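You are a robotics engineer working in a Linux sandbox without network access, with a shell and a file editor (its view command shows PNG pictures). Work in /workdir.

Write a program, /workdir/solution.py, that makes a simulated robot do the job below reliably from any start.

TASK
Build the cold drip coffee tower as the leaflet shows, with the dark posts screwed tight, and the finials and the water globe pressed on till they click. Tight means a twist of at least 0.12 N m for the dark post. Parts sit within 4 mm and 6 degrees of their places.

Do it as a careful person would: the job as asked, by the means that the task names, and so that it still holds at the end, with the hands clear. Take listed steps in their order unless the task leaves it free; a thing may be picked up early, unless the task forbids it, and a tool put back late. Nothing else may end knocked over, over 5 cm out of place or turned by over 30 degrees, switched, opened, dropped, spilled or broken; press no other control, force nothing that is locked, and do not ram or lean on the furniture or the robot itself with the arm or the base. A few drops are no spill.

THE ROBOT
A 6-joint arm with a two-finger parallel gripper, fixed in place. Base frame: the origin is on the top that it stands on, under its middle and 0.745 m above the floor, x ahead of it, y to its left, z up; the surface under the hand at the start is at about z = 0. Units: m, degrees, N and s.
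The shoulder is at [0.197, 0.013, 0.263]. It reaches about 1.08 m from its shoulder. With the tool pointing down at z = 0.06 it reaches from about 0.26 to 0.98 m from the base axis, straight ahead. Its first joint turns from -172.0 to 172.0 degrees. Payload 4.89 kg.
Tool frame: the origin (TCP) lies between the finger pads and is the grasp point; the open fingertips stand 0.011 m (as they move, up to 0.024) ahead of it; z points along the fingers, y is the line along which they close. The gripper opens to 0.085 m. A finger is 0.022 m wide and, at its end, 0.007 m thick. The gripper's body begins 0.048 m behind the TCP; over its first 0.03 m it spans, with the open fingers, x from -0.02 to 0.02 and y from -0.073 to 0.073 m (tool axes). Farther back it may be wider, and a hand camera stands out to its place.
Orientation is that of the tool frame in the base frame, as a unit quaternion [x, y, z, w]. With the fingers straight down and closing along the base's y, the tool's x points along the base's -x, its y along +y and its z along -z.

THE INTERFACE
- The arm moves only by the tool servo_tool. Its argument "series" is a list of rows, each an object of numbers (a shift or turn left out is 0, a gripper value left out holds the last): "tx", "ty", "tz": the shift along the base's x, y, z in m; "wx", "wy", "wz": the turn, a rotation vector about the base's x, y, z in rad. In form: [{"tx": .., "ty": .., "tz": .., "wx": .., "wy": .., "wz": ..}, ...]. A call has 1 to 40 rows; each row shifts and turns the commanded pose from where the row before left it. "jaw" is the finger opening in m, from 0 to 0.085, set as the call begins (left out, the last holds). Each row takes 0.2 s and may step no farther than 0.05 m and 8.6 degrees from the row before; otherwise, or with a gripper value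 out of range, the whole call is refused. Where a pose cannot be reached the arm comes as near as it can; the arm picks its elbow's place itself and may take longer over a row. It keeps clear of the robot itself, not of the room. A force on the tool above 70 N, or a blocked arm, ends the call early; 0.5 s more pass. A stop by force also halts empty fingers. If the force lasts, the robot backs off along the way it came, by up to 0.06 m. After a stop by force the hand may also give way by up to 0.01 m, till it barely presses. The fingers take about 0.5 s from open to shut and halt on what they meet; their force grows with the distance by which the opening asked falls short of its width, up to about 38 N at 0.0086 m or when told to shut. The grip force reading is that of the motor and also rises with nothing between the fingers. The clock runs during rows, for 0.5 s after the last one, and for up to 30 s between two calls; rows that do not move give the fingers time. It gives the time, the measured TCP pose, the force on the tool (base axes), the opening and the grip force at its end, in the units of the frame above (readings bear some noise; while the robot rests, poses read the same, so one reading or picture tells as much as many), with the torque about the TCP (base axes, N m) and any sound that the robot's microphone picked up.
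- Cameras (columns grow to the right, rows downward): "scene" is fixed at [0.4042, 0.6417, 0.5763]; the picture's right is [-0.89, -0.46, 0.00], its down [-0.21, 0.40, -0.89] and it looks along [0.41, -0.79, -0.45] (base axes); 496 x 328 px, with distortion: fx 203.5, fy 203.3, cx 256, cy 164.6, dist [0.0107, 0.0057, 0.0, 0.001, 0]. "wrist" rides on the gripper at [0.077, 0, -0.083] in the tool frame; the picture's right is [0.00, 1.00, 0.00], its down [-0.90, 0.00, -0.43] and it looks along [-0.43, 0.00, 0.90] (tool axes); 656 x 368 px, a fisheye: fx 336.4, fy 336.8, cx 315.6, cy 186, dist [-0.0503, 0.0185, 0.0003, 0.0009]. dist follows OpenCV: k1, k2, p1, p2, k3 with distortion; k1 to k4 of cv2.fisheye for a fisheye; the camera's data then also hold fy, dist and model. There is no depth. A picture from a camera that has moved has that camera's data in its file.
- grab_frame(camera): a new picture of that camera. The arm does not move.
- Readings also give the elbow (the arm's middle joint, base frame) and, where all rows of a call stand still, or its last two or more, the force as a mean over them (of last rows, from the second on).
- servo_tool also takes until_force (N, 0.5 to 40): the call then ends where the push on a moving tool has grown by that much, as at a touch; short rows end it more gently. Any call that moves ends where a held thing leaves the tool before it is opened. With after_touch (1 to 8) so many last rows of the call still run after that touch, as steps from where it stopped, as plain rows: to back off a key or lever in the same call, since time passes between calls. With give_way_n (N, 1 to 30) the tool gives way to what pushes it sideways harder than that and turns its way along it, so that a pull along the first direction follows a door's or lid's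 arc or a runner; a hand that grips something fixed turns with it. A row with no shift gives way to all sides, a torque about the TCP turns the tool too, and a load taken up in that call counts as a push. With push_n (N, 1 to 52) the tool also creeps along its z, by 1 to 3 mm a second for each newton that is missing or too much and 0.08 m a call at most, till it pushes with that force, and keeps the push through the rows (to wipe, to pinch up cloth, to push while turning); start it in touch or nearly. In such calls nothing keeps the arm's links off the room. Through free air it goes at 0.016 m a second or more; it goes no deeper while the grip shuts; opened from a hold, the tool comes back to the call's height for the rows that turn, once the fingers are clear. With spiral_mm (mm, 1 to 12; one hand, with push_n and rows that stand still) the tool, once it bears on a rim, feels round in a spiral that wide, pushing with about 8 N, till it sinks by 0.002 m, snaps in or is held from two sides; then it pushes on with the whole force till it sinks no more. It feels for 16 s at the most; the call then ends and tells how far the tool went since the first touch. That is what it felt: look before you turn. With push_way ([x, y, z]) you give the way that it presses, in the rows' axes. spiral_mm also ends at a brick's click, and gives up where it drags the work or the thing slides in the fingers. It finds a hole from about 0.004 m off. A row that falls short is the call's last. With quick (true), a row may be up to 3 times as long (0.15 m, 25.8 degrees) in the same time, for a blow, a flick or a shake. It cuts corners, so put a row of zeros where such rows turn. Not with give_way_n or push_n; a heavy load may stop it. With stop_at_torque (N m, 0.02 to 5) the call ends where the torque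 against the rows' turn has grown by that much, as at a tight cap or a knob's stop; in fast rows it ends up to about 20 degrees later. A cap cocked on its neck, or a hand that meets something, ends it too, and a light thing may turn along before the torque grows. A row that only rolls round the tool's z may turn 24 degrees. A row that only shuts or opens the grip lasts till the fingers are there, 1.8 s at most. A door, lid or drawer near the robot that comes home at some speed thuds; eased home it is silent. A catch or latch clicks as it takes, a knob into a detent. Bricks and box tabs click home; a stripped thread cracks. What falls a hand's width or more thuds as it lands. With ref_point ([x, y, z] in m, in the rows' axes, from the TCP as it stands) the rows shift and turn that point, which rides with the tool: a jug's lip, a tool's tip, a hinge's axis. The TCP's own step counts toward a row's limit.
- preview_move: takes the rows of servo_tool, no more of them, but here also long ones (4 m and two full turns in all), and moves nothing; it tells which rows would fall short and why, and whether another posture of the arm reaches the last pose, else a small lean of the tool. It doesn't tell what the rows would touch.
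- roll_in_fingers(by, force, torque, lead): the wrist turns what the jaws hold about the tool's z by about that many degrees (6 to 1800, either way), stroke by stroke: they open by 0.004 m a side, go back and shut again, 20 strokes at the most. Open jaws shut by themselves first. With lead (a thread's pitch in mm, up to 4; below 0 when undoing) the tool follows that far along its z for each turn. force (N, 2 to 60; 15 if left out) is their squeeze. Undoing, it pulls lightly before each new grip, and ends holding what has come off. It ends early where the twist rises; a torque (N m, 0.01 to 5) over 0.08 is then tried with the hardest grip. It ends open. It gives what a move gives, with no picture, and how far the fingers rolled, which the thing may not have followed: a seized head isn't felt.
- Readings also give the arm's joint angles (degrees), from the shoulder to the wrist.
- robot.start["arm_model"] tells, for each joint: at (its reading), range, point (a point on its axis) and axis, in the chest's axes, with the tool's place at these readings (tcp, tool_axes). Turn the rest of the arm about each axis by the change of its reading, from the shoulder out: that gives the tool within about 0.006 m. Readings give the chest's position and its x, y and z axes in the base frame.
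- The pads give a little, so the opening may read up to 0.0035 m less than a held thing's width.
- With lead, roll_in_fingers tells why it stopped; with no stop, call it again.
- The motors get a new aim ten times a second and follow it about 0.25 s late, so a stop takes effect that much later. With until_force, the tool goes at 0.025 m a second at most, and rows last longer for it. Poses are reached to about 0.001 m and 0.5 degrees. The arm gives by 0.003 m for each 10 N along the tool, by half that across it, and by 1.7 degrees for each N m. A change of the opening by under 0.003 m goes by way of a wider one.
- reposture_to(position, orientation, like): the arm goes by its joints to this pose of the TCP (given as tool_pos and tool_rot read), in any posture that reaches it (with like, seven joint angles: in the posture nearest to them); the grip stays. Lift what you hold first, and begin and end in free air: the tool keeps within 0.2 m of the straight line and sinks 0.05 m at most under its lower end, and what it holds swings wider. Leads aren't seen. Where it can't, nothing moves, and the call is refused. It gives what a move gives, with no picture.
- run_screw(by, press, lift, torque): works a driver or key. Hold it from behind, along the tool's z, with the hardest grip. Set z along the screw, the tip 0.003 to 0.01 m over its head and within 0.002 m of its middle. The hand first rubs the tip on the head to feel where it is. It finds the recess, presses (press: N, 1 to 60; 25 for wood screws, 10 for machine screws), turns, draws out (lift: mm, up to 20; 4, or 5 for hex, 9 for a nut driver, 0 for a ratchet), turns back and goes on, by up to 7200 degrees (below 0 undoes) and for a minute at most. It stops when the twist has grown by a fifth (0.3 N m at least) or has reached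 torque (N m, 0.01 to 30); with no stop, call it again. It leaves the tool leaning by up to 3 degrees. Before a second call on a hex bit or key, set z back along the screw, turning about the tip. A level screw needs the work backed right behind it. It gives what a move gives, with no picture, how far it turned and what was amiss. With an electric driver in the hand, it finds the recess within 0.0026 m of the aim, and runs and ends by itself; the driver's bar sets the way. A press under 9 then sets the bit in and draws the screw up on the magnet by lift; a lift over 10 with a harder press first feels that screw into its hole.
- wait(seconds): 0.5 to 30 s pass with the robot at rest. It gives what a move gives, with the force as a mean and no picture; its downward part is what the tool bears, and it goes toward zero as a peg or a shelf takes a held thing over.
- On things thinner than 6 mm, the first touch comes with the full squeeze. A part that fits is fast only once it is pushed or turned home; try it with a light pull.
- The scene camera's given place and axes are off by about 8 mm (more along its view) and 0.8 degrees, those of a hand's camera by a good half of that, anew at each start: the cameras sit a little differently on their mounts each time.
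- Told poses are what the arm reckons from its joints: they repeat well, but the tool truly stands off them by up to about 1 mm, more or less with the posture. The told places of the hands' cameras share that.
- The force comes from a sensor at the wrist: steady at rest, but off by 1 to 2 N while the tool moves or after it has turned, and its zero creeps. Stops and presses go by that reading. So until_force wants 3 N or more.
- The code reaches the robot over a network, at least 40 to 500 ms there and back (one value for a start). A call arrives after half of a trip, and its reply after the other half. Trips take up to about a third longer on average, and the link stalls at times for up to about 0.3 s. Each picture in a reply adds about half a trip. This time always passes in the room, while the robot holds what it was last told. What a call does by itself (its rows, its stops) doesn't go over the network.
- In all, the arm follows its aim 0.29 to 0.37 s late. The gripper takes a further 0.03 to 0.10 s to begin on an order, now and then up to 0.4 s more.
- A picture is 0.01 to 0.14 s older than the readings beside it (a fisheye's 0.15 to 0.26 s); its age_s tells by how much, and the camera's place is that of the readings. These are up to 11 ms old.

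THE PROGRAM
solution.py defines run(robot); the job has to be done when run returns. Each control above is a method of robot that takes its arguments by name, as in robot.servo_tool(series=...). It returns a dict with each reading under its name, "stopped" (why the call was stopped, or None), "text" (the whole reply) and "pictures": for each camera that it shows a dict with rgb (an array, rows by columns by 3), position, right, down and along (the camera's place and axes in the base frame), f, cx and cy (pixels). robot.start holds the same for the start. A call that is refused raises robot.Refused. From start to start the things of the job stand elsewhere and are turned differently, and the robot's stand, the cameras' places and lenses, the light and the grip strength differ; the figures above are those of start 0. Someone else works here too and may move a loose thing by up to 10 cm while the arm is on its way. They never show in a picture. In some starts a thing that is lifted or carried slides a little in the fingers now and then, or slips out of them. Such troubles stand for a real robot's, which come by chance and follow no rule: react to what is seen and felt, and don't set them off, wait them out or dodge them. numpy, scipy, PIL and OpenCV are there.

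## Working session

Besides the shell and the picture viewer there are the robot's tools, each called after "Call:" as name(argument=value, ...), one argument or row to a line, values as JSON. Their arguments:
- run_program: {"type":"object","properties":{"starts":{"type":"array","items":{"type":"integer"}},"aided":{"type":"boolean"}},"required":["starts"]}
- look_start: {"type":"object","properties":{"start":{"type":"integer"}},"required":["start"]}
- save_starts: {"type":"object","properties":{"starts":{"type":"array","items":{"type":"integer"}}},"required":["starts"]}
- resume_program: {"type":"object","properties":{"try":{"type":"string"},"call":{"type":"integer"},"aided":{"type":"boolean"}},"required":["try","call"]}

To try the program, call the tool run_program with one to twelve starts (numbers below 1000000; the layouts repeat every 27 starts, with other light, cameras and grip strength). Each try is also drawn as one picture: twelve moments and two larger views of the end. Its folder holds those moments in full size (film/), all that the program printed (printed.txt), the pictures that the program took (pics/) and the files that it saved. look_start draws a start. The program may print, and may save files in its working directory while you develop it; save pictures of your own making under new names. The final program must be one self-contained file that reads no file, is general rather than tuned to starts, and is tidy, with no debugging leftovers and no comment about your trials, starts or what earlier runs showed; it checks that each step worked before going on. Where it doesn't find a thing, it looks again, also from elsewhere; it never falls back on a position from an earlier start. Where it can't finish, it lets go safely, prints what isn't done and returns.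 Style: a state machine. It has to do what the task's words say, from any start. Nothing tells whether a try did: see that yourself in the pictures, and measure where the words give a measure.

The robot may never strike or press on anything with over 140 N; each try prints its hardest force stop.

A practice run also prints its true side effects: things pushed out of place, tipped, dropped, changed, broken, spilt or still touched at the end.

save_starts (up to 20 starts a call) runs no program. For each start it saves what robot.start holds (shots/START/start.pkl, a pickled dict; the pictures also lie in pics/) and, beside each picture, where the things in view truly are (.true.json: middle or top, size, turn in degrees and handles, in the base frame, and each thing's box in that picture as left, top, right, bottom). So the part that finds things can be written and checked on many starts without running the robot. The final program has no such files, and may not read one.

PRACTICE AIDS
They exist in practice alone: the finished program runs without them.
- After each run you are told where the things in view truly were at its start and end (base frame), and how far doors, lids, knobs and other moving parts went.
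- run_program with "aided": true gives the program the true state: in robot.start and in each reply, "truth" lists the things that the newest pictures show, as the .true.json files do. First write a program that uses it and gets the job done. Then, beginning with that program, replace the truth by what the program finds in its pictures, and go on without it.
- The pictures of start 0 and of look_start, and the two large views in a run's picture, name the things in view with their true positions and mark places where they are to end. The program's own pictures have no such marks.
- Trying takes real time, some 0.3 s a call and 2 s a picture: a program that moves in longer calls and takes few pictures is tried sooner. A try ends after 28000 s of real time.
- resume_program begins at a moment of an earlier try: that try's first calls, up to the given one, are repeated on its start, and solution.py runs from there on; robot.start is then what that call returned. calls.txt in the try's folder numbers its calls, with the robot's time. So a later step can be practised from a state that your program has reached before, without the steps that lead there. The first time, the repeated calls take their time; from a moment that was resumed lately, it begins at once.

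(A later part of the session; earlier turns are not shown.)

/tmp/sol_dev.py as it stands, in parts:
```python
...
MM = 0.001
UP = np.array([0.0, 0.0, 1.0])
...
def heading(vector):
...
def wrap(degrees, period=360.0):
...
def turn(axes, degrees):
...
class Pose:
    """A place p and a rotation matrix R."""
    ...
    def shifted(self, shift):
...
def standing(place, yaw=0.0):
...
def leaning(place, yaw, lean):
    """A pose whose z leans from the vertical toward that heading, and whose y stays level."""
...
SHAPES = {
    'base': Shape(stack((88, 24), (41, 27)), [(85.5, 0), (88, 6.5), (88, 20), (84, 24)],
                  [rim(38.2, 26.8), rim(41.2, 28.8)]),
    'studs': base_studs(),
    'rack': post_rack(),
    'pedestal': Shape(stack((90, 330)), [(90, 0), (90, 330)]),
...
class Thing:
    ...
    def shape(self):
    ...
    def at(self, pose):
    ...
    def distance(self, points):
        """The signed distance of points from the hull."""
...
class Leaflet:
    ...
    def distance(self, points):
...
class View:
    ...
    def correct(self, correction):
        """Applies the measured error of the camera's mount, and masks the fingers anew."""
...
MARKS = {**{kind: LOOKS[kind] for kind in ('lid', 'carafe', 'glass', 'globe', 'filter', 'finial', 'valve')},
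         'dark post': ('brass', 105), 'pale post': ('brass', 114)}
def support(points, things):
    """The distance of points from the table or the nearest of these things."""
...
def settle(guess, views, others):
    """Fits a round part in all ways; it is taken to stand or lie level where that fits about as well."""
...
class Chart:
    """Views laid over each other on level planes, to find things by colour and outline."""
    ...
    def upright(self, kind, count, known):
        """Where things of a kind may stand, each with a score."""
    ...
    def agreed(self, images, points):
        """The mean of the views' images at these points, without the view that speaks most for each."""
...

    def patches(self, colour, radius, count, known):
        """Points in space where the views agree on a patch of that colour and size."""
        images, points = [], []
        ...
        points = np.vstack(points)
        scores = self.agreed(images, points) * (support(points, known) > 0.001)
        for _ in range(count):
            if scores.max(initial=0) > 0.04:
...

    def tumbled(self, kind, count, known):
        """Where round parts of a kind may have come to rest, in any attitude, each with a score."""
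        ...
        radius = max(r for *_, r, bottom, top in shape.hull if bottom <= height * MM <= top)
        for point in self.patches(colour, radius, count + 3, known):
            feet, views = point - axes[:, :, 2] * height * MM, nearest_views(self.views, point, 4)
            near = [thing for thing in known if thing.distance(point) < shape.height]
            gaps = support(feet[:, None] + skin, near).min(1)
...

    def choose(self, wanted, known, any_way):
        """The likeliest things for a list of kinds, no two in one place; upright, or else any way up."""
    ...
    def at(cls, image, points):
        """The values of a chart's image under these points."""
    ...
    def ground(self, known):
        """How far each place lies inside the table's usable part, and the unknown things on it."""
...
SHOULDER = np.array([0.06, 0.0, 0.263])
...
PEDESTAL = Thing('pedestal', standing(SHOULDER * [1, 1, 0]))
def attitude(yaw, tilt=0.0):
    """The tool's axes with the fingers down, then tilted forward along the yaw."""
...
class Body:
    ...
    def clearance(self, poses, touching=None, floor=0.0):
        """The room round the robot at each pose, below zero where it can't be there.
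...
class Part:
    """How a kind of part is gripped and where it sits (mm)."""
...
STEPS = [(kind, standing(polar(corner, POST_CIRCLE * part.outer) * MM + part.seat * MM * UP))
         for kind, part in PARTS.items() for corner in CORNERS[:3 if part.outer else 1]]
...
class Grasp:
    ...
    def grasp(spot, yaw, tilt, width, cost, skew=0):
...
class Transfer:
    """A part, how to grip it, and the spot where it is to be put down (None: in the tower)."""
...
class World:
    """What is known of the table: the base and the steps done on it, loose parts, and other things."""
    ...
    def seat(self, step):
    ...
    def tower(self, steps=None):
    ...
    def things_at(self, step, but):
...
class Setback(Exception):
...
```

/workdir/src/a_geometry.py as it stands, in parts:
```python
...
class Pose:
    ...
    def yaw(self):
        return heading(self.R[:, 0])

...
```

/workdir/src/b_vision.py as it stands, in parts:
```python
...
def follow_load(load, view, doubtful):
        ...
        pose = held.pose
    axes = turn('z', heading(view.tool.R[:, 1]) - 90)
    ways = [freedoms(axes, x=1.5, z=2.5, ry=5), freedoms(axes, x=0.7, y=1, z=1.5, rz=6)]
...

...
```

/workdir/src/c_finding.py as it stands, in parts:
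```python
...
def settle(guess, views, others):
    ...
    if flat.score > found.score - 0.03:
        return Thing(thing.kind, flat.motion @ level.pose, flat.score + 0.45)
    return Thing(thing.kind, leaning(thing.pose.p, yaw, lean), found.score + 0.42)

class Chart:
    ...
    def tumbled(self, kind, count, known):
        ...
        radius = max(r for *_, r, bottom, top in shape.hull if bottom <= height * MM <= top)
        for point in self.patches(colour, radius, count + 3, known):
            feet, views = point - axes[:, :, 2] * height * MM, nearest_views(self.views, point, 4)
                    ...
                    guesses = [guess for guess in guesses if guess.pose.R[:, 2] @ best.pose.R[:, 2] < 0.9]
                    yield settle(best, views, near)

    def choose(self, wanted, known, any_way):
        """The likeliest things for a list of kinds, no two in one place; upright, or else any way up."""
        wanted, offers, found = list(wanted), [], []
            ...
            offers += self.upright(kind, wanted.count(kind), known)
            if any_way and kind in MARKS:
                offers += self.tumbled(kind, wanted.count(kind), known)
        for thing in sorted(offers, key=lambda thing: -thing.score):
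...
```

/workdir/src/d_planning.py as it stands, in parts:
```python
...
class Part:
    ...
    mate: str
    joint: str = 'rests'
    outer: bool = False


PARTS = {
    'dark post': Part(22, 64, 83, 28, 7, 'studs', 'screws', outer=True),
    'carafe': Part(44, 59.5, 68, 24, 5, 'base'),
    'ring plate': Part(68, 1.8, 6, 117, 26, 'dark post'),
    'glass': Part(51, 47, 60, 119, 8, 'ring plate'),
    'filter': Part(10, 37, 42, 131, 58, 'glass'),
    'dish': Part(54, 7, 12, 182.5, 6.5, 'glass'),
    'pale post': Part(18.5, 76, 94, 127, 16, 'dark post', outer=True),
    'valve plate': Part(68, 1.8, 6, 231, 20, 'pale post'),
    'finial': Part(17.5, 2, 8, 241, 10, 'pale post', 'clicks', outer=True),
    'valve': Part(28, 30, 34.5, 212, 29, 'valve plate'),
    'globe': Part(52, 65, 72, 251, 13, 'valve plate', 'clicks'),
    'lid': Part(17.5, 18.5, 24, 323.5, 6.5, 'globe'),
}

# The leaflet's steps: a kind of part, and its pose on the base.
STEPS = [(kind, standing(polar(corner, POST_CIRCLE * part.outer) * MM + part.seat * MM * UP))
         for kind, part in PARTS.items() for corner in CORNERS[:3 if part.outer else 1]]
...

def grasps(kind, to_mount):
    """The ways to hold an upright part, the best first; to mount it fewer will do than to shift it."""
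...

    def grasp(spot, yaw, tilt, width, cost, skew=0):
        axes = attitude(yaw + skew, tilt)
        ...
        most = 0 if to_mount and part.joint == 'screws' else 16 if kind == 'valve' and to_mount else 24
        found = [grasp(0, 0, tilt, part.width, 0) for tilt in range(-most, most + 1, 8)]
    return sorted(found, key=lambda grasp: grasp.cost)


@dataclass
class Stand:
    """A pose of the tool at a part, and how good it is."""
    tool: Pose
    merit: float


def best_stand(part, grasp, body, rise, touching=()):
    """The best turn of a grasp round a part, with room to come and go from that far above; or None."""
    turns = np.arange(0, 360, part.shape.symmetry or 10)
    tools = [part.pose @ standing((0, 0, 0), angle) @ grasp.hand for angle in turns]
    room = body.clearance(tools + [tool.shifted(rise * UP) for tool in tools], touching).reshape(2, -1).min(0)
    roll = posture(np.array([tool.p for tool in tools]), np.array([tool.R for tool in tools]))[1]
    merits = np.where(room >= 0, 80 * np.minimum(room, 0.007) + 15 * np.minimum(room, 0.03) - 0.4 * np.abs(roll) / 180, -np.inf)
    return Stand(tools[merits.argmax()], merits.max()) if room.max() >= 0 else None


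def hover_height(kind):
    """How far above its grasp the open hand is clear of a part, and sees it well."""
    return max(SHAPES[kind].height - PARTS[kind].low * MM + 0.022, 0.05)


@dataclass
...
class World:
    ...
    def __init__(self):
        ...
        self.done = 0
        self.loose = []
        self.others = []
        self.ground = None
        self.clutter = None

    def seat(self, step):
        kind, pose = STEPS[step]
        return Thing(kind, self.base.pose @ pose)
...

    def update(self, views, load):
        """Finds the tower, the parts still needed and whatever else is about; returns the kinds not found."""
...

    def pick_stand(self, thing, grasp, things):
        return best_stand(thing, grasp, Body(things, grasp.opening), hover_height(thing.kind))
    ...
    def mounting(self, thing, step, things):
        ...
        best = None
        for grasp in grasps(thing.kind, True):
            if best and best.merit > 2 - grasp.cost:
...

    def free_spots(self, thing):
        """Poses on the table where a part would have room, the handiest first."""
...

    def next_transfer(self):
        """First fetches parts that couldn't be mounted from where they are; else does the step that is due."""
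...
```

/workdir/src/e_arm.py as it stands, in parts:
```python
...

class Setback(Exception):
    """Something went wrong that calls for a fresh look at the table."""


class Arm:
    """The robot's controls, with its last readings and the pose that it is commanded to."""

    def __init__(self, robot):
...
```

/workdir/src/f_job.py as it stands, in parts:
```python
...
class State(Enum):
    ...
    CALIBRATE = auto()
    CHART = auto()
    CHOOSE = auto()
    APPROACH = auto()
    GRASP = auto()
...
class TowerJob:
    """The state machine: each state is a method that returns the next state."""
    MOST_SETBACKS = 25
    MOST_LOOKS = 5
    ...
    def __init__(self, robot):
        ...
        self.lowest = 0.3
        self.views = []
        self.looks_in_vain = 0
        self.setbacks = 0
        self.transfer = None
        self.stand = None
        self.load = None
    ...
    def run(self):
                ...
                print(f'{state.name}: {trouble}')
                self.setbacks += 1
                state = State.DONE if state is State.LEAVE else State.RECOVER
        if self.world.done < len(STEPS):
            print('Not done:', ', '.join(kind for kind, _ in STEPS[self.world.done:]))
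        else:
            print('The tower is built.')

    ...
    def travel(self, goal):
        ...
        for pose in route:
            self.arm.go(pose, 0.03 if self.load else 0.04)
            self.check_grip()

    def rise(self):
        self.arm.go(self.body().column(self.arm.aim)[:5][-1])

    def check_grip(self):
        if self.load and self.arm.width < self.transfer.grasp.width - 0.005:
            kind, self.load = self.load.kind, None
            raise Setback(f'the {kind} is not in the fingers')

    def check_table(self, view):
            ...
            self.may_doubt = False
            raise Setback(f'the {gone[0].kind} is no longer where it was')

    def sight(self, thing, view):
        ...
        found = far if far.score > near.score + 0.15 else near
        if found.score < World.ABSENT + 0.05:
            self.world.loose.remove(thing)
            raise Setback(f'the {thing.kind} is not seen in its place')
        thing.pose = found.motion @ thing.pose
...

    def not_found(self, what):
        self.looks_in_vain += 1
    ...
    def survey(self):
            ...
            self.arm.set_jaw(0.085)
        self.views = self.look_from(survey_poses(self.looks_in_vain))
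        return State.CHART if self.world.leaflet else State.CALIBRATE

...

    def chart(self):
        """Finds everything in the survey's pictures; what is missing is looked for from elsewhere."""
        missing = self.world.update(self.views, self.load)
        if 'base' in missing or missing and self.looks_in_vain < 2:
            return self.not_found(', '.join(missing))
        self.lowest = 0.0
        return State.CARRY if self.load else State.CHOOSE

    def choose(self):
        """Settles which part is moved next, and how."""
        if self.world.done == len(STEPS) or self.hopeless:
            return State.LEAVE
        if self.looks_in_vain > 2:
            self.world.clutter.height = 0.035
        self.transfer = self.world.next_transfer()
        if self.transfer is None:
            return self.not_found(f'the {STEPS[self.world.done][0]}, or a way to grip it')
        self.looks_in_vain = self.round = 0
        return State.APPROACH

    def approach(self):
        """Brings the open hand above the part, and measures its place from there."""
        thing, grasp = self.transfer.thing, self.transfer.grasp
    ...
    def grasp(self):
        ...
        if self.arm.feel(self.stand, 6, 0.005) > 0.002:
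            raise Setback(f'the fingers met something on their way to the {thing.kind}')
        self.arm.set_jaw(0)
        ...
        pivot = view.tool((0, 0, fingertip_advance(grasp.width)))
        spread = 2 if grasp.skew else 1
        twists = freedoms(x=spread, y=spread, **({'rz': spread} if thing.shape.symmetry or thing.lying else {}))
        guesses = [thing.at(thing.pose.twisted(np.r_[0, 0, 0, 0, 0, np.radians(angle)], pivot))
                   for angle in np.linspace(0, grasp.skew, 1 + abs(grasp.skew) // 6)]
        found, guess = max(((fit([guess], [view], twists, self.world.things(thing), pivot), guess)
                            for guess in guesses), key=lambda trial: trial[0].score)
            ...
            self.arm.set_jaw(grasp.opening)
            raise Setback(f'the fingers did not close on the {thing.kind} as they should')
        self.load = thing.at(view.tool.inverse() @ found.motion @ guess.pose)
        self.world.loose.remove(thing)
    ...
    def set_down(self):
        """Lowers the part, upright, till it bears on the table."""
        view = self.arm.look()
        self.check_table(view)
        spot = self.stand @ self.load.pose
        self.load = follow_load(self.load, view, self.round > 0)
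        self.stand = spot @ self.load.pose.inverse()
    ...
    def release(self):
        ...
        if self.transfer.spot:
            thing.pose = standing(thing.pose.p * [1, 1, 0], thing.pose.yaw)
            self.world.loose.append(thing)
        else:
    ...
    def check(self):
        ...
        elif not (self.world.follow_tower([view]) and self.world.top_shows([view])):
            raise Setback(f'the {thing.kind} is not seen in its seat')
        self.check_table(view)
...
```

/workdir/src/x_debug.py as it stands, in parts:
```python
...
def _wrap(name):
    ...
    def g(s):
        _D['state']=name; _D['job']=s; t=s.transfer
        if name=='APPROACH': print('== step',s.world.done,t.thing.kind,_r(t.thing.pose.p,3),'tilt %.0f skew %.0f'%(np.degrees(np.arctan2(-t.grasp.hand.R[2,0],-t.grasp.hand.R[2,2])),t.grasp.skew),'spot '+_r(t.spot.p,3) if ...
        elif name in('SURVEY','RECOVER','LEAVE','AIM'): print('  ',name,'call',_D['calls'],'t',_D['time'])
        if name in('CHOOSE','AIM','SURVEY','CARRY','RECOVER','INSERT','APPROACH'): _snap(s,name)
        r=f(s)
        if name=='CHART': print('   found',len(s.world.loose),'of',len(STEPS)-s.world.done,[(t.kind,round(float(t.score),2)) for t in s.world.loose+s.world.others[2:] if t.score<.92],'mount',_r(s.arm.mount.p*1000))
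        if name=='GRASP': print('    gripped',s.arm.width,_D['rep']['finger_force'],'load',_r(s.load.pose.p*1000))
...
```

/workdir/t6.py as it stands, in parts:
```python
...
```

```bash
cd /workdir; cat > ed.py <<'E'
A,B,C,D,E,F,X=['/workdir/src/%s.py'%n for n in 'a_geometry b_vision c_finding d_planning e_arm f_job x_debug'.split()]
def sub(f,a,b,n=1):
    s=open(f).read(); assert s.count(a)>=1,(f,a); assert n==0 or s.count(a)==1,('many',f,a); open(f,'w').write(s.replace(a,b))
def span(f,a,b,new):
    s=open(f).read(); i=s.index(a); j=s.index(b,i+1) if b else len(s); open(f,'w').write(s[:i]+new+s[j:])
E
python - <<'E'
from ed import *
sub(C,'''    def patches(self, colour, radius, count, known):
        """Points in space where the views agree on a patch of that colour and size."""''','''    def patches(self, colour, radius, count, known, site):
        """Points in space where the views agree on a patch of that colour and size, best near the site."""''')
sub(C,'''        scores = self.agreed(images, points) * (support(points, known) > 0.001)
''','''        points = points[(support(points, known) > 0.006) & (points[:, 0] > 0.22)]
        scores = self.agreed(images, points) * np.exp(-np.linalg.norm(points - site, axis=1) / 0.4)
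''')
sub(C,"def tumbled(self, kind, count, known):","def tumbled(self, kind, count, known, site):")
sub(C,"self.patches(colour, radius, count + 3, known)","self.patches(colour, radius, count + 4, known, site)")
sub(C,"near = [thing for thing in known if thing.distance(point) < shape.height]","near = [thing for thing in known if thing.kind != 'clutter' and thing.distance(point) < shape.height]")
E
cat > t20.py <<'E'
from vw import *
import sol_dev
def test(run,ns,kind,show=True):
    V=[lv(run,n) for n in ns]; known=[t for t in V[0].things if t.kind!='studs']; ch=Chart(V)
    V0=[lv(run,n) for n in range(1,6)]; first=lv(run,16).things
    for v in V0: v.correct(Pose(*V[0].d['mount']))
    clutter=Chart(V0).ground([t for t in lv(run,11 if lv(run,11).d['state']=='APPROACH' else 16).things])[1]
    tr=[t for v in V for t in v.d['truth'] if NAMES.get(t['name'],t['name'])==kind and min(o.distance(np.array(t['centre'])) for o in known)>0]
    print(run,kind,'truth',tr[:1]); t0=time.time()
    up=sorted(ch.upright(kind,1,known),key=lambda t:-t.score); t1=time.time()
    of=sorted(ch.tumbled(kind,1,known+[clutter],V[0].target.middle),key=lambda t:-t.score)
    for n,L in(('up',up[:2]),('any',of[:7])):
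        for t in L: print('  ',n,'%.2f'%t.score,np.round(t.middle,4),'lean %.0f yaw %.0f'%(t.pose.lean,heading(t.pose.R[:,2])))
    print('  time %.1f %.1f'%(t1-t0,time.time()-t1))
    return [crop(v,of[:1],zoom=200) for v in V] if of else []
if __name__=='__main__':
    ims=test('021_start4',range(71,76),'finial')+test('021_start12',range(82,87),'valve')+test('021_start12',range(87,92),'valve')+test('021_start15',range(57,62),'pale post')+test('021_start15',range(62,67),'pale post')+test('021_start15',range(67,72),'pale post')
    mont([cv2.resize(i,(200,200)) for i in ims],5,1,'pics/m1.png')
E
python t20.py
```

```text
021_start4 finial truth [{'name': 'brass finial', 'centre': [0.595, 0.092, 0.009], 'size': [0.018, 0.018, 0.025], 'yaw': 30.0, 'tilt': 90, 'foot_top_z': [0.0, 0.018]}]
   up 1.15 [0.5954 0.0902 0.0125] lean 0 yaw 0
   up 0.71 [0.1907 0.1563 0.0125] lean 0 yaw 0
   any 1.28 [0.594  0.0923 0.0088] lean 90 yaw 117
   any 1.28 [0.5941 0.0923 0.0088] lean 90 yaw 116
   any 1.28 [0.5941 0.0924 0.0088] lean 90 yaw 114
   any 1.18 [0.595  0.0891 0.0151] lean 34 yaw -68
   any 1.04 [0.4967 0.0742 0.0404] lean 20 yaw -43
   any 1.03 [0.4974 0.0749 0.0416] lean 23 yaw -17
   any 0.96 [0.4933 0.0769 0.0388] lean 129 yaw 141
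  time 0.4 1.9
021_start12 valve truth [{'name': 'drip valve', 'centre': [0.902, -0.273, 0.012], 'size': [0.028, 0.028, 0.052], 'yaw': 43.0, 'tilt': 68, 'foot_top_z': [-0.015, 0.038]}]
   up 0.59 [ 0.8921 -0.2502  0.026 ] lean 0 yaw 0
   up 0.57 [0.4935 0.0611 0.026 ] lean 0 yaw 0
   any 1.06 [ 0.9024 -0.2726  0.012 ] lean 66 yaw 85
   any 0.91 [ 0.9023 -0.2573  0.0205] lean 130 yaw -79
   any 0.90 [ 0.9004 -0.264   0.0183] lean 44 yaw 100
   any 0.84 [ 0.8973 -0.2659  0.0214] lean 135 yaw 16
   any 0.83 [ 0.907  -0.2705  0.0116] lean 64 yaw 120
   any 0.82 [ 0.8963 -0.2588  0.0212] lean 20 yaw 81
   any 0.78 [ 0.9029 -0.2592  0.0186] lean 39 yaw 164
  time 0.4 1.4
021_start12 valve truth [{'name': 'drip valve', 'centre': [0.902, -0.273, 0.012], 'size': [0.028, 0.028, 0.052], 'yaw': 43.0, 'tilt': 68, 'foot_top_z': [-0.015, 0.038]}]
   up 0.75 [ 0.8937 -0.2602  0.026 ] lean 0 yaw 0
   up 0.63 [0.4829 0.0599 0.026 ] lean 0 yaw 0
   any 1.04 [ 0.9029 -0.2733  0.0114] lean 69 yaw 83
   any 0.95 [ 0.9015 -0.2723  0.0146] lean 114 yaw 50
   any 0.93 [ 0.8984 -0.2725  0.0197] lean 53 yaw 96
   any 0.90 [ 0.9046 -0.26    0.0168] lean 47 yaw -141
   any 0.86 [ 0.9032 -0.2734  0.0124] lean 94 yaw 62
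   any 0.79 [ 0.9014 -0.2638  0.02  ] lean 40 yaw 176
   any 0.77 [ 0.8989 -0.2656  0.0237] lean 35 yaw 128
  time 0.4 1.9
021_start15 pale post truth [{'name': 'pale post', 'centre': [0.765, -0.35, 0.082], 'size': [0.019, 0.019, 0.124], 'yaw': 132.0, 'tilt': 0, 'foot_top_z': [0.02, 0.144]}]
   up 0.59 [ 0.7843 -0.3967  0.082 ] lean 0 yaw 0
   up 0.57 [ 0.7484 -0.3539  0.082 ] lean 0 yaw 0
   any 0.89 [ 0.7654 -0.3495  0.082 ] lean 0 yaw 0
   any 0.88 [ 0.7655 -0.3498  0.082 ] lean 0 yaw 0
   any 0.85 [ 0.7659 -0.3515  0.082 ] lean 0 yaw 0
   any 0.74 [ 0.7604 -0.4375  0.0595] lean 122 yaw -63
   any 0.70 [ 0.806  -0.3859  0.05  ] lean 111 yaw -62
   any 0.65 [ 0.7752 -0.3744  0.085 ] lean 30 yaw 111
   any 0.65 [ 0.7789 -0.3836  0.0762] lean 30 yaw 111
  time 0.6 6.1
021_start15 pale post truth [{'name': 'pale post', 'centre': [0.765, -0.35, 0.082], 'size': [0.019, 0.019, 0.124], 'yaw': 132.0, 'tilt': 0, 'foot_top_z': [0.02, 0.144]}]
   up 0.66 [ 0.7434 -0.3301  0.062 ] lean 0 yaw 0
   up 0.65 [ 0.734  -0.4428  0.082 ] lean 0 yaw 0
   any 1.07 [ 0.7661 -0.3497  0.082 ] lean 0 yaw 0
   any 1.01 [ 0.7633 -0.3469  0.0852] lean 0 yaw 0
   any 0.99 [ 0.7897 -0.3756  0.0763] lean 35 yaw 133
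   any 0.96 [ 0.7726 -0.356   0.0799] lean 8 yaw 138
   any 0.92 [ 0.7962 -0.3821  0.0726] lean 43 yaw 133
   any 0.92 [ 0.7672 -0.3294  0.075 ] lean 0 yaw 0
   any 0.90 [ 0.7794 -0.3623  0.0702] lean 9 yaw 145
  time 0.6 5.0
021_start15 pale post truth [{'name': 'pale post', 'centre': [0.765, -0.35, 0.082], 'size': [0.019, 0.019, 0.124], 'yaw': 132.0, 'tilt': 0, 'foot_top_z': [0.02, 0.144]}]
   up 0.72 [ 0.7464 -0.3564  0.082 ] lean 0 yaw 0
   up 0.39 [ 0.7128 -0.3514  0.062 ] lean 0 yaw 0
   any 1.04 [ 0.7951 -0.3518  0.0206] lean 90 yaw 136
   any 0.95 [ 0.8085 -0.3893  0.0291] lean 90 yaw 133
   any 0.91 [ 0.8033 -0.3581  0.0284] lean 90 yaw 139
   any 0.90 [ 0.8132 -0.3651  0.0246] lean 90 yaw 143
   any 0.88 [ 0.8117 -0.3931  0.0291] lean 90 yaw 133
   any 0.84 [ 0.7949 -0.3759  0.0292] lean 90 yaw 134
   any 0.81 [ 0.8252 -0.4067  0.0292] lean 90 yaw 133
  time 0.5 7.4
```

```bash
cd /workdir; cat > t23.py <<'E'
from vw import *
ims=[]
for run,ns,close,kind in(('021_start12',list(range(82,92)),[92,93],'valve'),('021_start4',range(71,76),[76],'finial')):
    V=[lv(run,n) for n in list(ns)+close[:1]]; known=[t for t in V[0].things if t.kind!='studs']; ch=Chart(V)
    of=sorted(ch.tumbled(kind,1,known,V[0].target.middle),key=lambda t:-t.score)
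    for t in of[:5]: print('  %.2f'%t.score,np.round(t.middle,4),'lean %.0f yaw %.0f'%(t.pose.lean,heading(t.pose.R[:,2])))
    for v in nearest_views(V,of[0].middle,3): ims.append(crop(v,of[:1],zoom=400))
mont([cv2.resize(i,(400,400)) for i in ims],3,1,'pics/m1.png')
E
python t23.py
```

```text
  1.09 [ 0.9023 -0.273   0.0115] lean 68 yaw 84
  0.88 [ 0.8989 -0.2676  0.0215] lean 140 yaw 36
  0.87 [ 0.8995 -0.2713  0.0187] lean 122 yaw 58
  0.86 [ 0.9004 -0.2641  0.0199] lean 36 yaw 103
  0.84 [ 0.904  -0.2575  0.0178] lean 114 yaw -95
  1.30 [0.5944 0.0921 0.0088] lean 90 yaw 116
  1.30 [0.5945 0.0921 0.0088] lean 90 yaw 115
  1.29 [0.5946 0.0922 0.0088] lean 90 yaw 113
  1.18 [0.5953 0.0891 0.0134] lean 29 yaw -72
  1.07 [0.4931 0.0775 0.0334] lean 0 yaw 0
```

View /workdir/pics/m1.png

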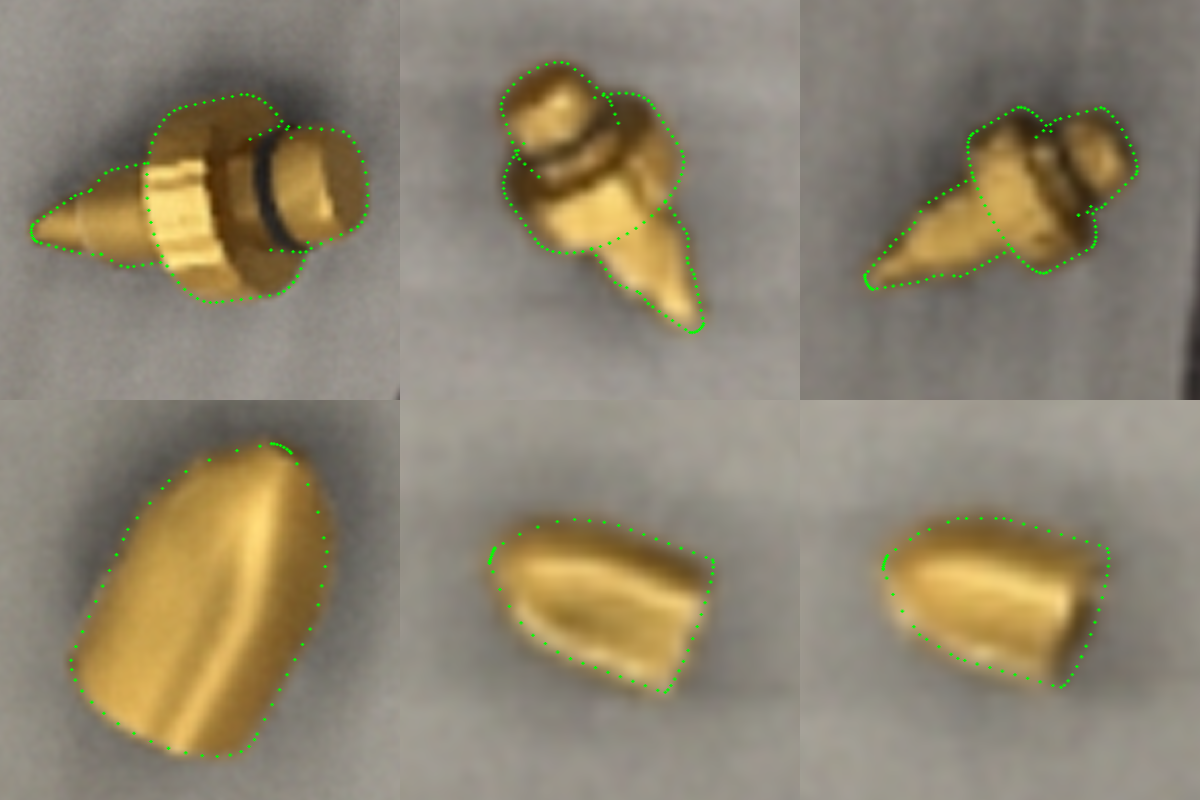

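```bash
cd /workdir; python - <<'E'
from ed import *
sub(A,"        return heading(self.R[:, 0])","        return wrap(heading(self.R[:, 1]) - 90)")
sub(B,"axes = turn('z', heading(view.tool.R[:, 1]) - 90)","axes = turn('z', view.tool.yaw)")
# finding
sub(C,'''        """Points in space where the views agree on a patch of that colour and size, best near the site."""''',
'''        """Points in space where the views agree on a patch of that colour and size, and how well."""''')
span(C,"        scores = self.agreed(images, points) * np.exp","    def tumbled",'''        matches = self.agreed(images, points)
        ranks = matches * np.exp(-np.linalg.norm(points - site, axis=1) / 0.4)
        for _ in range(count):
            if ranks.max(initial=0) > 0.04:
                best = ranks.argmax()
                ranks[np.linalg.norm(points - points[best], axis=1) < radius + 0.008] = 0
                yield matches[best], points[best]

''')
sub(C,"for point in self.patches(","for match, point in self.patches(")
sub(C,"""                    yield settle(best, views, near)
""","""                    thing = settle(best, views, near)
                    yield Thing(kind, thing.pose, thing.score + min(match + 0.15, 0.47))
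""")
sub(C,"flat.score + 0.45)","flat.score)"); sub(C,"found.score + 0.42)","found.score - 0.03)")
sub(C,'''    def choose(self, wanted, known, any_way):
        """The likeliest things for a list of kinds, no two in one place; upright, or else any way up."""''',
'''    def choose(self, wanted, known, site=None, clutter=None):
        """The likeliest things for a list of kinds, no two in one place; after a mishap also tumbled ones."""''')
sub(C,'''            if any_way and kind in MARKS:
                offers += self.tumbled(kind, wanted.count(kind), known)''','''            if site is not None and kind in MARKS:
                offers += self.tumbled(kind, wanted.count(kind), known + [clutter], site)''')
# planning
span(D,"    joint: str = 'rests'","# The leaflet's steps",'''    joint: str = 'rests'
    outer: bool = False
    shows: float = 0.3  # its outline fits at least so well from close by


PARTS = {
    'dark post': Part(22, 64, 83, 28, 7, 'studs', 'screws', outer=True),
    'carafe': Part(44, 59.5, 68, 24, 5, 'base'),
    'ring plate': Part(68, 1.8, 6, 116, 26, 'dark post'),
    'glass': Part(51, 47, 60, 118, 8, 'ring plate'),
    'filter': Part(10, 37, 42, 130, 58, 'glass'),
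    'dish': Part(54, 7, 12, 181, 7, 'glass'),
    'pale post': Part(18.5, 76, 94, 126, 16, 'dark post', outer=True),
    'valve plate': Part(68, 1.8, 6, 230, 20, 'pale post'),
    'finial': Part(17.5, 2, 8, 240.5, 10, 'pale post', 'clicks', outer=True, shows=0.7),
    'valve': Part(28, 30, 34.5, 210, 30, 'valve plate', shows=0.5),
    'globe': Part(52, 65, 72, 249, 13, 'valve plate', 'clicks'),
    'lid': Part(17.5, 18.5, 24, 322, 7, 'globe'),
}

''')
span(D,"def grasps(kind, to_mount):","    def grasp(spot",'''def upright_grasps(kind, to_mount):
    part = PARTS[kind]

''')
sub(D,'''        found = [grasp(0, 0, tilt, part.width, 0) for tilt in range(-most, most + 1, 8)]
    return sorted(found, key=lambda grasp: grasp.cost)
''','''        found = [grasp(0, 0, tilt, part.width, 0) for tilt in range(-most, most + 1, 8)]
    return found


def lying_grasps(thing, to_mount):
    """The hand comes aslant, so that the fingertips clear both what the part lies on and its foot."""
    part, down = PARTS[thing.kind], -thing.pose.R[2]
    if to_mount and thing.kind in ('dark post', 'filter'):
        return
    lower = (0, 15, 30) if 'post' in thing.kind and not to_mount else (0,)
    for tilt, side, drop, gap in itertools.product(range(-66, 37, 6), (1, -1), lower, (1.2, 3.5)):
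        slant = tilt + side * thing.pose.lean
        axes, middle = attitude(90 - 90 * side, slant), (part.band - drop) * UP
        tip = middle + 6 * axes[:, 2]
        tip[2] = max(tip[2], part.low - drop - 12 * (thing.kind == 'filter') + 11 * abs(axes[2, 0]))
        tip -= down * max((tip - middle) @ down + 11 * abs(axes[:, 0] @ down) + gap - part.width / 2, 0)
        if abs(slant) < (46 if to_mount else 135) and (gap < 2 or 'post' in thing.kind):
            place = tip * MM - fingertip_advance(part.width * MM) * axes[:, 2]
            yield Grasp(Pose(place, axes), part.width * MM, abs(slant) / 25 + (tilt / 70) ** 2 + drop / 40)


def grasps(thing, to_mount):
    """The ways to hold a part, the best first; to mount it fewer will do than to shift it."""
    found = lying_grasps(thing, to_mount) if thing.lying else upright_grasps(thing.kind, to_mount)
    return sorted(found, key=lambda grasp: grasp.cost)
''')
sub(D,"turns = np.arange(0, 360, part.shape.symmetry or 10)","turns = [0] if part.lying else np.arange(0, 360, part.shape.symmetry or 10)")
sub(D,'''        self.loose = []
        self.others = []
        self.ground = None
        self.clutter = None
''','''        self.loose = []
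        self.unsure = []
        self.others = []
        self.ground = None
        self.clutter = None
        self.first_clutter = None
''')
span(D,"    def update(self","    def pick_stand",'''    def update(self, views, load, site):
        """Finds the tower, the parts still needed and whatever else is about; returns the kinds not found.

        With the site of a mishap, parts may also have tumbled, and those found anew count as unsure.
        """
        chart = Chart(views)
        if not self.follow_tower(views, 3) and not self.find_tower(chart):
            return ['base']
        if self.done and not load and not self.top_shows(views):
            self.done -= 1
        known, before = self.tower() + [self.leaflet], self.things()
        wanted = [kind for kind, _ in STEPS[self.done:]] + ['rack', 'block']
        if load:
            wanted.remove(load.kind)
        found, fresh = [], []
        for thing in self.loose + self.others:
            if thing.kind in wanted and thing not in self.unsure:
                again = locate(thing, views, before, 2)
                if again.score > self.ABSENT + 0.08 or not again.points:
                    found.append(thing.at(again.motion @ thing.pose))
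                    wanted.remove(thing.kind)
        large = [kind for kind in wanted if SHAPES[kind].symmetry or kind == 'block']
        for kinds in (large, [kind for kind in wanted if kind not in large]):
            for thing in chart.choose(kinds, known + found + fresh, site, self.first_clutter):
                fresh.append(thing)
                wanted.remove(thing.kind)
        self.ground, self.clutter = chart.ground(known + found + fresh)
        self.loose = [thing for thing in found + fresh if thing.kind in PARTS]
        self.others = [self.leaflet, self.clutter] + [thing for thing in found + fresh if thing.kind not in PARTS]
        if site is None:
            self.first_clutter = self.clutter
        else:
            self.unsure = [thing for thing in fresh if thing.kind in MARKS]
        return wanted

    def close_up_poses(self, site, body, lowest):
        """Up to four poses, far apart, from which the camera has a clear view of a site."""
        axes = [attitude(yaw, tilt) for yaw in range(0, 360, 30) for tilt in (-15, 0, 12)]
        poses = [Pose(site - R @ CAMERA_MOUNT((0, 0, back)), R) for R in axes for back in (0.25, 0.32)]
        eyes = np.array([pose(CAMERA_MOUNT.p) for pose in poses])
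        sights = site + (eyes - site)[:, None] * np.linspace(0.2, 1, 30)[:, None]
        hidden = support(sights, self.tower() + [self.leaflet]).min(1) < 0.01
        merits = np.where(body.clearance(poses, floor=lowest) > 0.015, -0.1 * hidden, -np.inf)
        merits -= np.linalg.norm(eyes - site, axis=1)
        apart, chosen = np.full(len(poses), 0.15), []
        while len(chosen) < 4 and np.isfinite(merits.max()):
            best = np.argmax(merits + 2 * apart)
            chosen.append(poses[best])
            apart = np.minimum(apart, np.linalg.norm(eyes - eyes[best], axis=1))
            merits[apart < 0.04] = -np.inf
        return sorted(chosen, key=lambda pose: wrap(pose.yaw - heading(pose.p - SHOULDER)))

''')
sub(D,"for grasp in grasps(thing.kind, True):","for grasp in grasps(thing, True):")
span(D,"    def free_spots(self","    def next_transfer",'''    def free_spots(self, thing, lying=False):
        """Poses on the table where a part would have room, upright or on its side, the handiest first."""
        cells = np.array(list(itertools.product(np.arange(0.24, 0.9, 0.015), np.arange(-0.5, 0.45, 0.015), [0])))
        cells = cells[(np.abs(np.linalg.norm(cells - PEDESTAL.pose.p, axis=1) - 0.6) < 0.26)
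                      & (Chart.at(self.ground, cells) > 0.025)]
        lean = 0 if not lying else thing.pose.lean if thing.lying and 'post' not in thing.kind else 90
        balls = np.array([(x, y, z, radius) for x, y, radius, bottom, top in thing.shape.hull
                          for z in np.linspace(bottom, top, 3 if lying else 1)])
        spots = []
        for yaw in range(0, 360, 45) if lying else range(0, thing.shape.symmetry or 1, 20):
            rest = leaning((0, 0, 0), yaw, lean)
            rest = rest.shifted(-lying * rest(thing.shape.edges[:, :3])[:, 2].min() * UP)
            points = cells[:, None] + rest(balls[:, :3]) * [1, 1, 0] + 0.008 * UP
            room = np.min([other.distance(points) for other in self.things(thing)], axis=0)
            room = (np.minimum(room, Chart.at(self.ground, points) + 0.01) - balls[:, 3]).min(1)
            way = np.linalg.norm(cells - thing.pose.p, axis=1) + np.linalg.norm(cells - self.base.pose.p, axis=1)
            spots += [(length - 12 * min(gap, 0.05), rest.shifted(cell))
                      for length, gap, cell in zip(way, room, cells) if gap > 0.025]
        chosen = []
        for _, pose in sorted(spots, key=lambda spot: spot[0]):
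            if all(np.linalg.norm(pose.p - other.p) > 0.04 or abs(pose.yaw - other.yaw) > 25 for other in chosen):
                chosen.append(pose)
                yield pose

    def picks(self, thing, things, most=None):
        """The ways to take a part up, the best first."""
        stands = [(self.pick_stand(thing, grasp, things), grasp) for grasp in grasps(thing, False)[:most]]
        ways = [Transfer(thing, grasp, stand.merit - grasp.cost) for stand, grasp in stands if stand]
        return sorted(ways, key=lambda way: -way.merit)

    def shifting(self, thing, step):
        """A way to move a part now to a spot from which it can be mounted in its turn, or None.

        A lying part that can't be stood up at once is first laid where it is handier.
        """
        now, then = self.things(thing), self.things_at(step, thing)
        picks, best = self.picks(thing, now)[:5], None
        for lying in (False, True)[:1 + thing.lying]:
            for spot in itertools.islice(self.free_spots(thing, lying), 50 if picks and not best else 0):
                there = thing.at(spot)
                later = self.mounting(there, step, then)
                if lying and not later:
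                    later = next(iter(self.picks(there, now, 10)), None)
                for pick in picks if later else ():
                    put = self.pick_stand(there, pick.grasp, now)
                    if put and (best is None or pick.merit + put.merit + later.merit > best.merit + 0.15):
                        best = Transfer(thing, pick.grasp, pick.merit + put.merit + later.merit, spot)
        return best

    def parking(self, held, grasp):
        """A spot where a held part can be put down, if possible one to mount it from; or None."""
        things = self.things()
        for lying in (False, True)[:1 + (held.kind in MARKS)]:
            spots = [spot for spot in itertools.islice(self.free_spots(held, lying), 30)
                     if self.pick_stand(held.at(spot), grasp, things)]
            handy = (spot for spot in spots if self.mounting(held.at(spot), self.done, things))
            if spots:
                return next(handy, spots[0])
        return None

''')
# job
sub(E,'''class Setback(Exception):
    """Something went wrong that calls for a fresh look at the table."""
''','''class Setback(Exception):
    """Something went wrong that calls for a fresh look at the table, and at the part concerned."""

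    def __init__(self, message, thing=None):
        super().__init__(message)
        self.thing = thing
''')
sub(F,"    CHART = auto()\n","    CHART = auto()\n    INSPECT = auto()\n")
sub(F,'''        self.views = []
        self.looks_in_vain = 0
''','''        self.views = []
        self.site = None
        self.inspected = []
        self.looks_in_vain = 0
''')
sub(F,'''                self.setbacks += 1
                state = State.DONE if state is State.LEAVE else State.RECOVER
''','''                self.setbacks += 1
                if getattr(trouble, 'thing', None):
                    self.site = trouble.thing.middle * [1, 1, 0]
                    self.world.unsure.append(trouble.thing)
                state = State.DONE if state is State.LEAVE else State.RECOVER
''')
sub(F,'''            kind, self.load = self.load.kind, None
            raise Setback(f'the {kind} is not in the fingers')''','''            lost, self.load = self.held(self.arm.pose), None
            raise Setback(f'the {lost.kind} is not in the fingers', lost)''')
sub(F,'''            self.arm.go(pose, 0.03 if self.load else 0.04)
            self.check_grip()
''','''            try:
                self.arm.go(pose, 0.03 if self.load else 0.04)
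            finally:
                self.check_grip()
''')
sub(F,"is no longer where it was')","is no longer where it was', gone[0])")
sub(F,'''        if found.score < World.ABSENT + 0.05:
            self.world.loose.remove(thing)
            raise Setback(f'the {thing.kind} is not seen in its place')''','''        if found.score < (PARTS[thing.kind].shows if self.may_doubt else Part.shows):
            self.may_doubt = False
            raise Setback(f'the {thing.kind} is not seen as it was', thing)''')
sub(F,'''        self.views = self.look_from(survey_poses(self.looks_in_vain))
''','''        self.lowest = max(self.lowest, 0.15)
        self.views, self.inspected = self.look_from(survey_poses(self.looks_in_vain)), []
''')
span(F,"    def chart(self)","    def choose(self)",'''    def chart(self):
        """Finds everything in the pictures; what is unsure or missing is looked at closely, or from elsewhere."""
        missing = self.world.update(self.views, self.load, self.site)
        self.world.unsure = [thing for thing in self.world.unsure if self.worth_a_look(thing.middle)]
        if self.world.unsure:
            self.site = self.world.unsure[0].middle
        if self.world.unsure or missing and self.site is not None and self.worth_a_look(self.site):
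            return State.INSPECT
        if 'base' in missing or missing and self.looks_in_vain < 2:
            return self.not_found(', '.join(missing))
        if self.site is None:
            self.site = self.world.base.middle
        self.lowest = 0.0
        return State.CARRY if self.load else State.CHOOSE

    def inspect(self):
        """Adds pictures of one site from close by."""
        self.inspected.append(self.site)
        self.views += self.look_from(self.world.close_up_poses(self.site, self.body(), self.lowest))
        return State.CHART

''')
sub(F,'''    def not_found(self, what):''','''    def worth_a_look(self, site):
        return len(self.inspected) < 3 and all(np.linalg.norm(site - seen) > 0.06 for seen in self.inspected)

    def not_found(self, what):''')
sub(F,'''        self.looks_in_vain = self.round = 0
''','''        self.looks_in_vain = self.round = 0
        self.setbacks += self.transfer.spot is not None
''')
sub(F,"MOST_SETBACKS = 25","MOST_SETBACKS = 40")
sub(F,"on their way to the {thing.kind}')","on their way to the {thing.kind}', thing)")
sub(F,"as they should')\n        self.load = thing","as they should', thing)\n        self.load = thing")
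sub(F,'''        spread = 2 if grasp.skew else 1
        twists = freedoms(x=spread, y=spread, **({'rz': spread} if thing.shape.symmetry or thing.lying else {}))
''','''        spread = 2 if grasp.skew else 1
        turning = {'rz': spread} if thing.shape.symmetry or thing.lying else {}
        leaning_over = {'ry': 0.6} if 'post' in thing.kind else {}
        twists = freedoms(turn('z', view.tool.yaw), x=spread, y=spread, **turning, **leaning_over)
''')
sub(F,'"""Lowers the part, upright, till it bears on the table."""','"""Lowers the part till it bears on the table."""')
sub(F,'''        spot = self.stand @ self.load.pose
''','''        spot = self.transfer.spot = self.stand @ self.load.pose
''')
sub(F,'''            thing.pose = standing(thing.pose.p * [1, 1, 0], thing.pose.yaw)
''','''            thing.pose = self.transfer.spot.shifted((thing.pose.p - self.transfer.spot.p) * [1, 1, 0])
''')
sub(F,"is not seen in its seat')","is not seen in its seat', self.world.seat(self.world.done - 1))")
sub(X,"if name in('CHOOSE',","if name in('INSPECT','CHOOSE',")
sub(X,"('SURVEY','RECOVER','LEAVE','AIM')","('SURVEY','RECOVER','LEAVE','AIM','INSPECT')")
sub(X,"if t.score<.92],","if t.score<.92],[(t.kind,_r(t.middle,3),round(float(t.pose.lean)),round(float(t.pose.yaw)),round(float(t.score),2)) for t in s.world.loose if t.lying or t.score!=1 and s.inspected],")
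sub(X,"'spot '+_r(t.spot.p,3) if t.spot else ''","'spot '+_r(t.spot.p,3)+' lean %.0f'%t.spot.lean if t.spot else '','LYING %.0f'%t.thing.pose.lean if t.thing.lying else ''")
E
grep -n "update" t6.py tp.py; cat tp.py
```

```text
t6.py:4:    miss=w.update(V[:5],None)
from dev import *
def loadworld(n): return pickle.load(open(f'pics/world{n}.pkl','rb'))
def tilt(R): return np.degrees(np.arctan2(-R[2,0],-R[2,2]))
def sim(n):
    w=loadworld(n); t0=time.time(); at=Pose(w.base.pose.p+UP*.25,attitude(0)); out=[]
    while w.done<len(STEPS):
        t=w.next_transfer()
        if not t: out.append('STUCK '+STEPS[w.done][0]); break
        th=w.things(t.thing); k=t.thing.kind
        pk=w.pick_stand(t.thing,t.grasp,th); hov=pk.tool.shifted(UP*hover_height(k))
        r=Body(w.things(),t.grasp.opening).route(at,hov,0)
        if not r: out.append('NOROUTE-to '+k)
        pl=w.pick_stand(t.thing.at(t.spot),t.grasp,th) if t.spot else w.seat_stand(w.done,t.grasp,th)
        goal=pl.tool.shifted(UP*(w.LOOK_GAP+(0 if t.spot else PARTS[k].entry*MM)))
        r=Body(th,t.grasp.width,t.thing.at(t.grasp.hand.inverse())).route(pk.tool,goal,0)
        if not r: out.append('NOROUTE '+k)
        at=pl.tool.shifted(UP*hover_height(k)); tl=tilt(t.grasp.hand.R)
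        if t.spot: out.append('shift%d %s t%.0f x%.0f m%.1f/%.1f->%s'%(w.done,k,tl,t.grasp.hand.p[0]*1000,pk.merit,pl.merit,t.spot.p[:2].round(2))); t.thing.pose=t.spot
        else:
            if abs(tl)>1 or min(pk.merit,pl.merit)<.3 or len(r or [])>4: out.append('%s t%.0f m%.1f/%.1f n%d'%(k,tl,pk.merit,pl.merit,len(r or [])))
            w.loose.remove(t.thing); w.done+=1
    print(n,'%.0fs'%(time.time()-t0),' | '.join(out),flush=True)
if __name__=='__main__':
    for n in range(int(sys.argv[1]),15,2): sim(n)
```

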